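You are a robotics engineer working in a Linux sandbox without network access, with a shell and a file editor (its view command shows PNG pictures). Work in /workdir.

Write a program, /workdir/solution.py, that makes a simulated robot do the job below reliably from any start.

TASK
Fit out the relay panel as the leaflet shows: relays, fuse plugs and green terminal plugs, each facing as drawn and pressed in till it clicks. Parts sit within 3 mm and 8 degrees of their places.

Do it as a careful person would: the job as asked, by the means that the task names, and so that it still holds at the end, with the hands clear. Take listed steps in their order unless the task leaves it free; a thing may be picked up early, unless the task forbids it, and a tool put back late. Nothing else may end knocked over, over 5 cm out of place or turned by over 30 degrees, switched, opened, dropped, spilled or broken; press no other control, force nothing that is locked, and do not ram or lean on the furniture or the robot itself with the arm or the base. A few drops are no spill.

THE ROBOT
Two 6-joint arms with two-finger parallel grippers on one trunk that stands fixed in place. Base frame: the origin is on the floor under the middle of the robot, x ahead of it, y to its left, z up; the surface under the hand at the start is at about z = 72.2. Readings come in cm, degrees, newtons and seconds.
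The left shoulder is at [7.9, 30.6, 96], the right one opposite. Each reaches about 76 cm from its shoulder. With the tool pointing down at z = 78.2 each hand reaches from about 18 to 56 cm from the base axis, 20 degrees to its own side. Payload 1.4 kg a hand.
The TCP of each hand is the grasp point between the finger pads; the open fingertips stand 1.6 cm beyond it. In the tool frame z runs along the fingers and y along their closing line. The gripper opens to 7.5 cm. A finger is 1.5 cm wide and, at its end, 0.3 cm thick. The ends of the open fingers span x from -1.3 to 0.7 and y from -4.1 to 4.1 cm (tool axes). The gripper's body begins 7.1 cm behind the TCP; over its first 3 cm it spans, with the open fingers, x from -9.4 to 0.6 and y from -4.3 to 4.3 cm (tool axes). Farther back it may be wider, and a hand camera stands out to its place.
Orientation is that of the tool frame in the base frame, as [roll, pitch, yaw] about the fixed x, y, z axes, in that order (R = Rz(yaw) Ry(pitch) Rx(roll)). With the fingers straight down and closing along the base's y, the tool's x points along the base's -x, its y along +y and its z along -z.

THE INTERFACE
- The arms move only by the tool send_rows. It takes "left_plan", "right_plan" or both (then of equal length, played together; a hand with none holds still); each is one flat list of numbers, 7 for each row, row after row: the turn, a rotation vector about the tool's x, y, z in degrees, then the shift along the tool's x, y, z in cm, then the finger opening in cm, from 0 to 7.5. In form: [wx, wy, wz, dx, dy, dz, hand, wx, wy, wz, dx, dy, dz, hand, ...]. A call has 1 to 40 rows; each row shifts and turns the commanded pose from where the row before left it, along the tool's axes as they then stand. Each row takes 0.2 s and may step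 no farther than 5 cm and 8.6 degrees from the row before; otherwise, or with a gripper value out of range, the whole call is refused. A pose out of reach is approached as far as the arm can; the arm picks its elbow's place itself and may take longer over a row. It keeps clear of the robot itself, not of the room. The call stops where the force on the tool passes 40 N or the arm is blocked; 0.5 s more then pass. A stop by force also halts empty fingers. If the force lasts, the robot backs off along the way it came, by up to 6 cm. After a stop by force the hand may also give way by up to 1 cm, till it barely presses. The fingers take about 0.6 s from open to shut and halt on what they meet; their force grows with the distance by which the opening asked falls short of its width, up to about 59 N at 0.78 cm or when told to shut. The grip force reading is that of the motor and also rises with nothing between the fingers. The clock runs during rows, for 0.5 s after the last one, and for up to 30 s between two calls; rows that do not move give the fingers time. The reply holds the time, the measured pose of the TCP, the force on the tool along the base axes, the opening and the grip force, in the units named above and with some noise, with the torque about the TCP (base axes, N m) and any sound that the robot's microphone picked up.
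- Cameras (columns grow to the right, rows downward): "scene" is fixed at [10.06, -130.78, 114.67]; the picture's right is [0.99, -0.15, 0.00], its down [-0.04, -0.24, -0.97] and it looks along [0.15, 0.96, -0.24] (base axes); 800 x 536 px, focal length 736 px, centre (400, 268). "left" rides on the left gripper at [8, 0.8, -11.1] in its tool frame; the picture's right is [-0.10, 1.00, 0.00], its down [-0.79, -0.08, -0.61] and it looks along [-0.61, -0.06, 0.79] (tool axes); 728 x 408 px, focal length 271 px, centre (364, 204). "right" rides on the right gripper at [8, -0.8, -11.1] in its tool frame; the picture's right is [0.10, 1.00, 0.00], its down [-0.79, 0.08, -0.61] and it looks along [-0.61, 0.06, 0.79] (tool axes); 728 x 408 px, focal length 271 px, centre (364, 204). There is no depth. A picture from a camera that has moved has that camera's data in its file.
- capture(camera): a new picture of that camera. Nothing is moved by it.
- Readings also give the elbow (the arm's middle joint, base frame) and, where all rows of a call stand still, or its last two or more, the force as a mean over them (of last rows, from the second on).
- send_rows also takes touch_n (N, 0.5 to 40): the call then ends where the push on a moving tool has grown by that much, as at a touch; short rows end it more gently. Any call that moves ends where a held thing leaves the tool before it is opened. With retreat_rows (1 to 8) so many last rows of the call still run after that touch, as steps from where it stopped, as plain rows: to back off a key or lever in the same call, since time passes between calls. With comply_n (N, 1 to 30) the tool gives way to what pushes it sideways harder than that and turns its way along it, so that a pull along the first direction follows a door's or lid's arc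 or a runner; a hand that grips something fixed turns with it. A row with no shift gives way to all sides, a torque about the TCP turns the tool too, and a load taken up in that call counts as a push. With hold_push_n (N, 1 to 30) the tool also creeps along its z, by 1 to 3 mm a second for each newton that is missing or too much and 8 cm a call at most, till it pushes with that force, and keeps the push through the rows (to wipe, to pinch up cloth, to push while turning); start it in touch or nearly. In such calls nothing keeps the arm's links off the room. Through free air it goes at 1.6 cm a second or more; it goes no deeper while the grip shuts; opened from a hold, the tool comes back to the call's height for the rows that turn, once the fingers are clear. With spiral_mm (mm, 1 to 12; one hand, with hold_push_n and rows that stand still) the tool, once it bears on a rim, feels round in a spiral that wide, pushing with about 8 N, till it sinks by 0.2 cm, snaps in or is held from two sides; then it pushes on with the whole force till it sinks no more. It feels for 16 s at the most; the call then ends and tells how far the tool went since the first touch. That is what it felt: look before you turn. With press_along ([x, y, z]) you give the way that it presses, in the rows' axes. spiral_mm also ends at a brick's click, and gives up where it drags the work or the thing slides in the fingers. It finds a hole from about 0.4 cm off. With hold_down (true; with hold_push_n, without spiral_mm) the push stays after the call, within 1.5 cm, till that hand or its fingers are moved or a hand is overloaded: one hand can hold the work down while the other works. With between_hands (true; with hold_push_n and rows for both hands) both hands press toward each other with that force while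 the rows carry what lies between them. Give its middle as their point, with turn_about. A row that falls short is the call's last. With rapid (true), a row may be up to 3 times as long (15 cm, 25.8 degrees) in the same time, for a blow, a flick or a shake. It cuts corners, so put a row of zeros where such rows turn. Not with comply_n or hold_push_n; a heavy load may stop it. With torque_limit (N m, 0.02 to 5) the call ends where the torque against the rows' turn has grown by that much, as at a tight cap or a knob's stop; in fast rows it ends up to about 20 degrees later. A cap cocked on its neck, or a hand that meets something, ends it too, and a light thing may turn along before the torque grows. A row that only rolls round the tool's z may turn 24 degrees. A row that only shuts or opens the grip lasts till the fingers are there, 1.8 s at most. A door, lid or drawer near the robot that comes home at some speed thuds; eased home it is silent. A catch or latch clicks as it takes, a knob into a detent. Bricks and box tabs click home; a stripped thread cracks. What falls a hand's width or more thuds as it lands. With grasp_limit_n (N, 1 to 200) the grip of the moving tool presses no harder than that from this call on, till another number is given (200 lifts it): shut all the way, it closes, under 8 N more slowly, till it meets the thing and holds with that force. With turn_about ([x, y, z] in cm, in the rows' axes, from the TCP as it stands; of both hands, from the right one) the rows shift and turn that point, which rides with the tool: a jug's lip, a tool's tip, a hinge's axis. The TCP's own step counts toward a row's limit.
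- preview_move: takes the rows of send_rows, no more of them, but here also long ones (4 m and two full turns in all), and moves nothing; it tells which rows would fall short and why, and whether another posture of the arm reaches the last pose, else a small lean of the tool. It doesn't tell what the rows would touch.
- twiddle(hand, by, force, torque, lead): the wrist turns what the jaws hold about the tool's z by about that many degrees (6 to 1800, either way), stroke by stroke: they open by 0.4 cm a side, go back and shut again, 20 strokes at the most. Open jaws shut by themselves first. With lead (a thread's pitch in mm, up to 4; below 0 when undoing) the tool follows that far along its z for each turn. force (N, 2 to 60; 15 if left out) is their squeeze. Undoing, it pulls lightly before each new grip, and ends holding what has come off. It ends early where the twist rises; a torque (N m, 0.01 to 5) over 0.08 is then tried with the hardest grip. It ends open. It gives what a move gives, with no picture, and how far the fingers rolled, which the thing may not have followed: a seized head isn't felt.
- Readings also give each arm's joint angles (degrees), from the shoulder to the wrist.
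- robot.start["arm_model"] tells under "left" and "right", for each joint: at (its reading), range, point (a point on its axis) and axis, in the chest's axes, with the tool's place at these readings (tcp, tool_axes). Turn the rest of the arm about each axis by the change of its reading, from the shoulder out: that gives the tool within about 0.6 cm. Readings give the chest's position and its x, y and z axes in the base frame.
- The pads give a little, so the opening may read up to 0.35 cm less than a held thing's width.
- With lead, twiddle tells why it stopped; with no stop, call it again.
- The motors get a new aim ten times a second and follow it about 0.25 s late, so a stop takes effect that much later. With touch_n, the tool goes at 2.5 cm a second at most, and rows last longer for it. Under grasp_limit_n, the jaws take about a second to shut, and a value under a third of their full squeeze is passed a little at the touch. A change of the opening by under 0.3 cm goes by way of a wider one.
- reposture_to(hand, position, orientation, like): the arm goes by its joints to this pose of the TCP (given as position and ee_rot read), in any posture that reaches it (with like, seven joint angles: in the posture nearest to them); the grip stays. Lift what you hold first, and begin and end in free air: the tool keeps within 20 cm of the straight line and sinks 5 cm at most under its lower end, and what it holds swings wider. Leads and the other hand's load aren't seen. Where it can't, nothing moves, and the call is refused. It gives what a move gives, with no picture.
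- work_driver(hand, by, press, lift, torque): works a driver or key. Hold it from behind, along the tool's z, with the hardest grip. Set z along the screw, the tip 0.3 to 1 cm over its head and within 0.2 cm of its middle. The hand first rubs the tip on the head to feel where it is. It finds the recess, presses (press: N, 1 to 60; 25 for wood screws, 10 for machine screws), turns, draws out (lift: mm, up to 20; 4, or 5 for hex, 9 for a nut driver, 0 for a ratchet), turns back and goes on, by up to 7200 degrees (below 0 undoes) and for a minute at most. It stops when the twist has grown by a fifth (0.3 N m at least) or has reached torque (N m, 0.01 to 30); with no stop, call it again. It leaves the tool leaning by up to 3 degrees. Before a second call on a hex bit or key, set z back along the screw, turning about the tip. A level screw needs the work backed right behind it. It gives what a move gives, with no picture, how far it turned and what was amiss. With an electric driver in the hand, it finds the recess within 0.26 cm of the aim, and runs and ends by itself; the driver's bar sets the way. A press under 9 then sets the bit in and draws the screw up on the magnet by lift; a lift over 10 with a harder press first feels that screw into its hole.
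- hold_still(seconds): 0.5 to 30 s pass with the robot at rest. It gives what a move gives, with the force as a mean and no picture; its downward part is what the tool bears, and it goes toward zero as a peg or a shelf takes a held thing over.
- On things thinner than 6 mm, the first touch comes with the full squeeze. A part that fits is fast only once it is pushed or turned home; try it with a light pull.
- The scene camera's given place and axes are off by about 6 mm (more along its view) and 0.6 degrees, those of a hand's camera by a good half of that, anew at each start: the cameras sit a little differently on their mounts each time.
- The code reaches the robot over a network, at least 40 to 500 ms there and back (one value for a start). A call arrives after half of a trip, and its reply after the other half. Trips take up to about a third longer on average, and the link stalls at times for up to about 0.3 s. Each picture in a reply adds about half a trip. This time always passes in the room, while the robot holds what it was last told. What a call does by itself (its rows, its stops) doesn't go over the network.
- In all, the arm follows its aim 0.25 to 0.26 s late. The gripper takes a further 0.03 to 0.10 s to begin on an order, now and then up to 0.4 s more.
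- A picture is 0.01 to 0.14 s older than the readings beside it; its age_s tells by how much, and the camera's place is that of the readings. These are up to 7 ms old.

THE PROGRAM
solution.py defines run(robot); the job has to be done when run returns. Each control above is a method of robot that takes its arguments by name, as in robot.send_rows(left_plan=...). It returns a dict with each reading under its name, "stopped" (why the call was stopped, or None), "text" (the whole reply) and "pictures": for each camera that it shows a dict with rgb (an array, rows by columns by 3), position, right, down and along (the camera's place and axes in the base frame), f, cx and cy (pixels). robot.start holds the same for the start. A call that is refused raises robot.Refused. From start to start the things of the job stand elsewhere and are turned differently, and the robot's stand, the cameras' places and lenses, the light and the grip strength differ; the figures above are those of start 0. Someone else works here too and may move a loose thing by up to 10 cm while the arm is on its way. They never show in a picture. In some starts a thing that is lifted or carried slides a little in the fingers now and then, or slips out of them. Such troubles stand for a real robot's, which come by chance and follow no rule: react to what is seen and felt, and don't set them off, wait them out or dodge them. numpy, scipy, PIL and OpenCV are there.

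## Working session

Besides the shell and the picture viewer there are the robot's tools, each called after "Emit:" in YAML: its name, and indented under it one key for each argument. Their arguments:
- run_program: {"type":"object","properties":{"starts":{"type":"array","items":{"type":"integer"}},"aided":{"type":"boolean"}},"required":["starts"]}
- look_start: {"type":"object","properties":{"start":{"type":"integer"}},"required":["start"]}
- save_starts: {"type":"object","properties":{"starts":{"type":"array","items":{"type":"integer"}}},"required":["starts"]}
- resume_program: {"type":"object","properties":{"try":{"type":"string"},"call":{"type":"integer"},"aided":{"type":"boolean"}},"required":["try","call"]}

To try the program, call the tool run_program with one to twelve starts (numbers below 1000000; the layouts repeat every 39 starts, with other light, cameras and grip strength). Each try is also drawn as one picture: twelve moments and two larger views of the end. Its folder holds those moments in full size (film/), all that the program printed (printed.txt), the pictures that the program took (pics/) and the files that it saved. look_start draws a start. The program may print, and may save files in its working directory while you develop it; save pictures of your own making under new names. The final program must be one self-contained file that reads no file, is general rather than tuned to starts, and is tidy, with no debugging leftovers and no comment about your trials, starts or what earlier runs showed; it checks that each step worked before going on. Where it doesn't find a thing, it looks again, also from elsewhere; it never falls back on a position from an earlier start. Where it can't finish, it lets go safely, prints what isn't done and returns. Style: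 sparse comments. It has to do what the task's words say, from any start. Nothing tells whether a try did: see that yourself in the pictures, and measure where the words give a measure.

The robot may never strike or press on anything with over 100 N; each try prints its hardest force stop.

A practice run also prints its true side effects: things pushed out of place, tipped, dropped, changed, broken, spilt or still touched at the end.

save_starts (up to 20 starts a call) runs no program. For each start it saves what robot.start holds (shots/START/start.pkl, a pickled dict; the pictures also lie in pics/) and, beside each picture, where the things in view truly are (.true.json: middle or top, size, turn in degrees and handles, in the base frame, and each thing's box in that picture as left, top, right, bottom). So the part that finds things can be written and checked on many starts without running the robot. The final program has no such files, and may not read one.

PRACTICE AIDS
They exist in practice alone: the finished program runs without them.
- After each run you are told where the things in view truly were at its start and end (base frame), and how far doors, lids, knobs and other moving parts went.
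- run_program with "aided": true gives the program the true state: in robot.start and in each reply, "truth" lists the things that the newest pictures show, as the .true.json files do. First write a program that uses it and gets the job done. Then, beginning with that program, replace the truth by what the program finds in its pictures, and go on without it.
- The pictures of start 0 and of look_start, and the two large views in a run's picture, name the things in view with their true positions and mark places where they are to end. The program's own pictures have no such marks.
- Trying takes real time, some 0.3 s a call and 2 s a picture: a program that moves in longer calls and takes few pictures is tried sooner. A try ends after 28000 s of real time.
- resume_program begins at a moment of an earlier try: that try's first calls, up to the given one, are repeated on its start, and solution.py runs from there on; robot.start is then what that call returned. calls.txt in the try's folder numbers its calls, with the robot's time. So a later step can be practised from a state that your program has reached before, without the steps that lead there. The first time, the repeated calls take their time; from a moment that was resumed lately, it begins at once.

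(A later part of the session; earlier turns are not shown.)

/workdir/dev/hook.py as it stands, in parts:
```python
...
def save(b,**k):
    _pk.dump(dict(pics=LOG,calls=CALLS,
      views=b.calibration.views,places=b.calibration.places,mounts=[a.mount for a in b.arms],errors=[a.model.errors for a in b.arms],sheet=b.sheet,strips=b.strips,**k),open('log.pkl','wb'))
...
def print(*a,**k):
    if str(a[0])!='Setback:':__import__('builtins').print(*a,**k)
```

Emit:
resume_program:
  try: "035_start451907"
  call: 452

```text
start 451907: the program ran to its end; ended at 819 s after 3 calls; force stops 1, the hardest at 40 N; side effects: none; picture: runs/036_start451907/film.png
truly, at the start (base frame, cm): relay panel middle [46.9, 11.3, 74.2], turned 91.0 degrees; orange relay middle [47.6, 37.0, 74.4], turned 58.0 degrees; blue relay middle [66.5, 51.7, 75.1], turned -116.0 degrees; blue relay middle [65.3, 20.6, 74.4], turned -108.0 degrees; orange relay middle [39.1, 47.6, 74.4], turned -92.0 degrees; purple relay middle [47.2, 29.9, 74.4], turned -131.0 degrees; red fuse plug middle [57.8, -16.7, 72.8], turned -178.0 degrees; yellow fuse plug middle [58.9, -4.1, 72.8], turned -109.0 degrees; three way terminal plug middle [39.0, -17.3, 73.0], turned 22.0 degrees; five way terminal plug middle [65.1, -20.3, 73.0], turned 25.0 degrees; four way terminal plug middle [35.4, 0.6, 73.0], turned 170.0 degrees; plug strip middle [47.5, -14.5, 72.9], turned -90.0 degrees
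truly, at the end (base frame, cm): relay panel middle [46.9, 11.3, 74.2], turned 91.0 degrees; blue relay middle [43.0, 6.7, 77.7], turned 91.0 degrees; orange relay middle [43.1, 2.3, 77.7], turned 91.0 degrees; purple relay middle [42.8, 20.3, 77.7], turned 91.0 degrees; red fuse plug middle [51.3, 2.2, 76.8], turned 91.0 degrees; yellow fuse plug middle [51.3, 6.0, 76.8], turned 91.0 degrees; five way terminal plug middle [65.1, -20.3, 73.0], turned 25.0 degrees; four way terminal plug middle [51.2, 19.7, 76.3], turned 91.0 degrees; plug strip middle [47.5, -14.5, 72.9], turned -90.0 degrees; fuse strip middle [62.8, -1.6, 72.9], turned -65.0 degrees; leaflet middle [81.6, 5.9, 85.5], turned -94.0 degrees; relay strip middle [60.6, 42.3, 72.9], turned -112.0 degrees
clock: 817.0
left_position: [25.17, 40.63, 97.34]
left_ee_rot: [-178.7, -5.0, -157.9]
left_force: [0.0, -0.4, -0.9]
left_moment: [0.03, 0.01, 0.0]
left_width: 2.63
left_gripper_force: 0.0
left_joint angles: [-28.4, 2.7, 0.0, 104.4, 78.0, 89.2, -6.2]
left_elbow: [8.9, 31.52, 122.4]
right_position: [63.9, -20.81, 74.93]
right_ee_rot: [177.2, 40.2, -158.1]
right_force: [-0.6, 1.1, 1.6]
right_moment: [-0.14, 0.02, -0.04]
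right_width: 4.12
right_gripper_force: 0.0
right_joint angles: [6.3, 61.3, 0.0, 72.1, 8.1, 77.3, -12.1]
right_elbow: [31.0, -27.2, 108.71]
right joints allow a turn about the tool's z of: [130.0, -100.0]
chest position: [-0.02, -0.01, 96.0]
chest axes: [[1.0, 0.0, 0.0001], [0.0, 1.0, 0.0], [-0.0001, 0.0, 1.0]]
stops so far: 1, the hardest at 40 N
stopped in row 5 (right hand): the force on the tool passed its limit at 40 N (the readings are from after the stop); the commanded pose is now the measured one
None
[63.9, -20.81, 74.94] [0.7, 0.0, 1.1]
```

```bash
cd /workdir; cp dev/sol_034_final.py solution.py; python3 - <<'E'
from PIL import Image
import glob
rows=[]
for s in (954321,7837):
    fs=sorted(glob.glob(f'runs/035_start{s}/film/*.png'));print([f.split('/')[-1] for f in fs])
    rows.append([Image.open(f) for f in fs])
print(rows[0][0].size)
E
```

```text
['00_0s.png', '01_26s.png', '02_72s.png', '03_104s.png', '04_153s.png', '05_236s.png', '06_299s.png', '07_413s.png', '08_513s.png', '09_637s.png', '10_873s.png', '11_969s.png']
['00_0s.png', '01_26s.png', '02_60s.png', '03_104s.png', '04_146s.png', '05_211s.png', '06_266s.png', '07_331s.png', '08_414s.png', '09_572s.png', '10_709s.png', '11_867s.png']
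(640, 400)
```

View /workdir/runs/035_start954321/film.png

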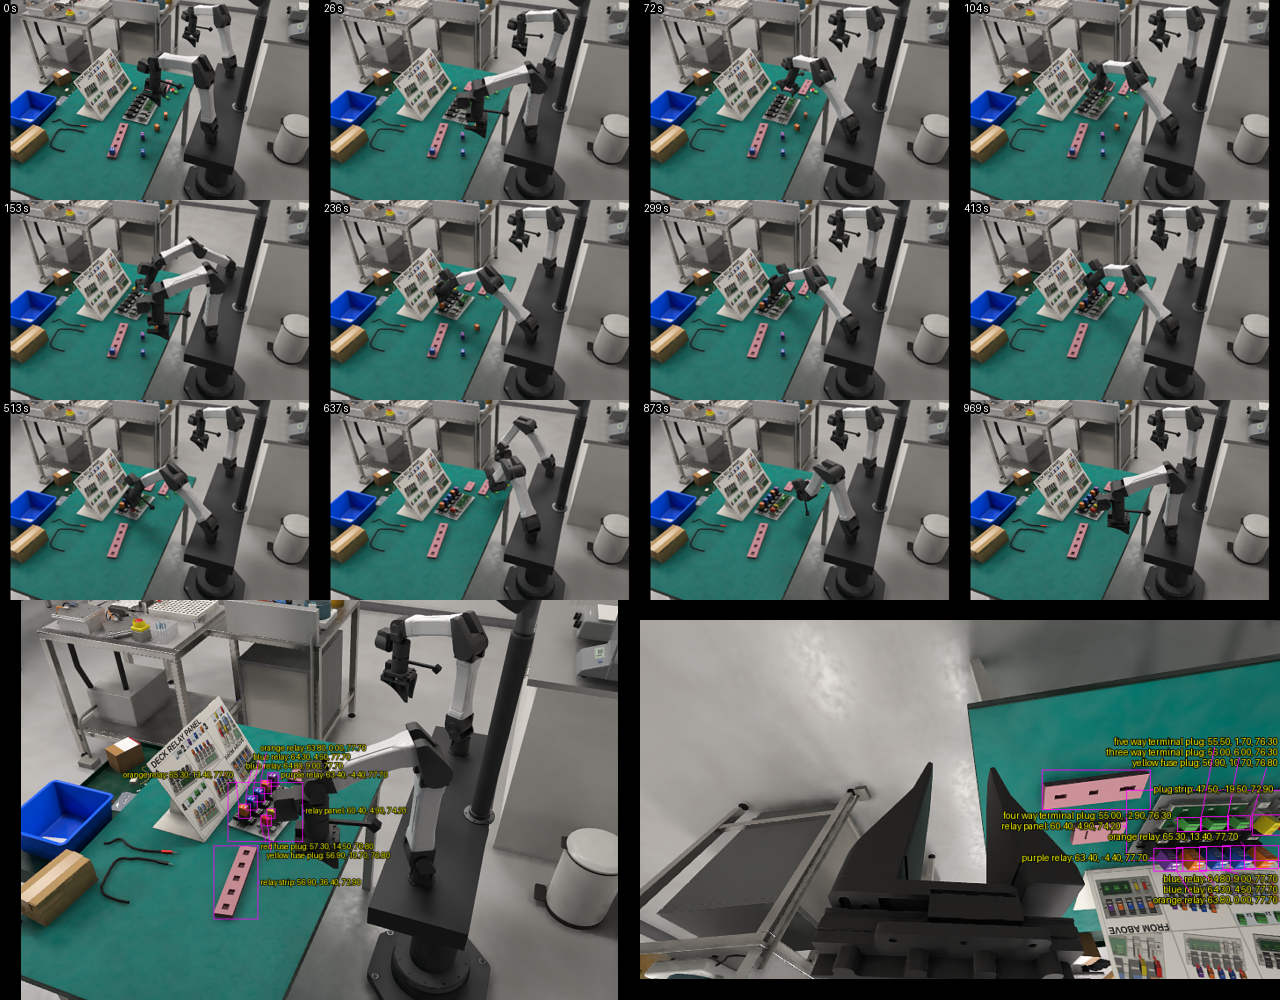

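```bash
cd /workdir; export OPENBLAS_NUM_THREADS=1; cmp solution.py dev/sol_034_final.py && cmp solution.py runs/035_start7834/solution.py && cmp solution.py runs/034_start7807/solution.py && echo "solution.py is the tried file"; python3 -m py_compile solution.py && echo compiles; sed -n 1,28p solution.py; grep -n -i -E "leaflet" solution.py | cut -c1-170; echo; grep -n -E "open\(|pickle|truth|say\(|show\(|checkpoint|np\.load|imread|imwrite|\.save\(" solution.py; echo "--- panel in 7837"; python3 - <<'E'
from PIL import Image
import glob
fs=sorted(glob.glob('runs/035_start7837/film/*.png'))[:6]
o=Image.new('RGB',(1500,640))
for i,f in enumerate(fs):o.paste(Image.open(f).resize((500,320)),((i%3)*500,(i//3)*320))
o.save('/tmp/m7837.png')
E
```

```text
solution.py is the tried file
compiles
"""Fits out the relay panel: relays, then fuse plugs, then terminal plugs. Lengths are in cm."""
from contextlib import suppress
from copy import copy
from functools import lru_cache
from itertools import islice, product

import cv2
import numpy as np
from scipy.spatial.transform import Rotation

# ---------------------------------------------------------------- geometry

X, Y, Z = np.eye(3)


def rot(vector):
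    vector = np.asarray(vector, float)
    return Rotation.from_rotvec(vector.reshape(-1, 3)).as_matrix().reshape(vector.shape + (3,))


def turn(axis, degrees):
    return rot(np.multiply.outer(np.radians(degrees), axis))


def rotvec(R):
    return Rotation.from_matrix(R[..., :3, :3]).as_rotvec()


1301:def leaflet_steps():
1359:        self.steps = leaflet_steps()

--- panel in 7837
```

View /tmp/m7837.png

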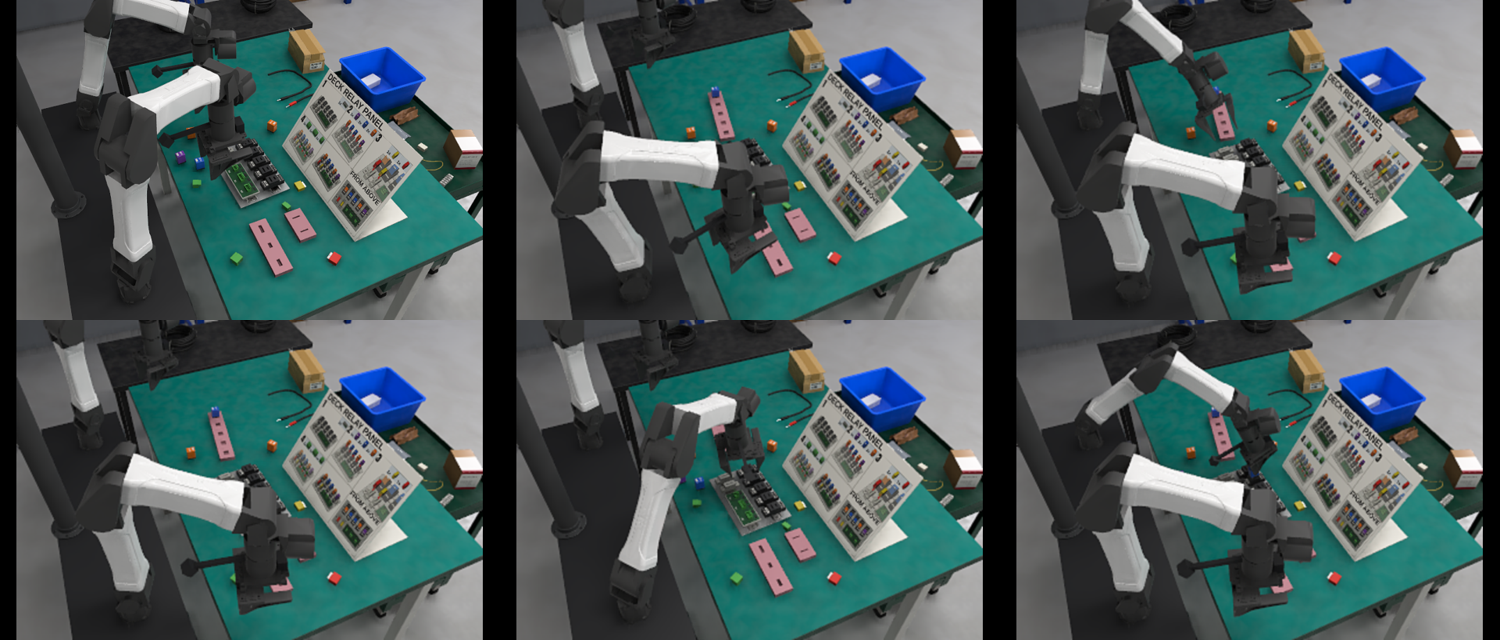

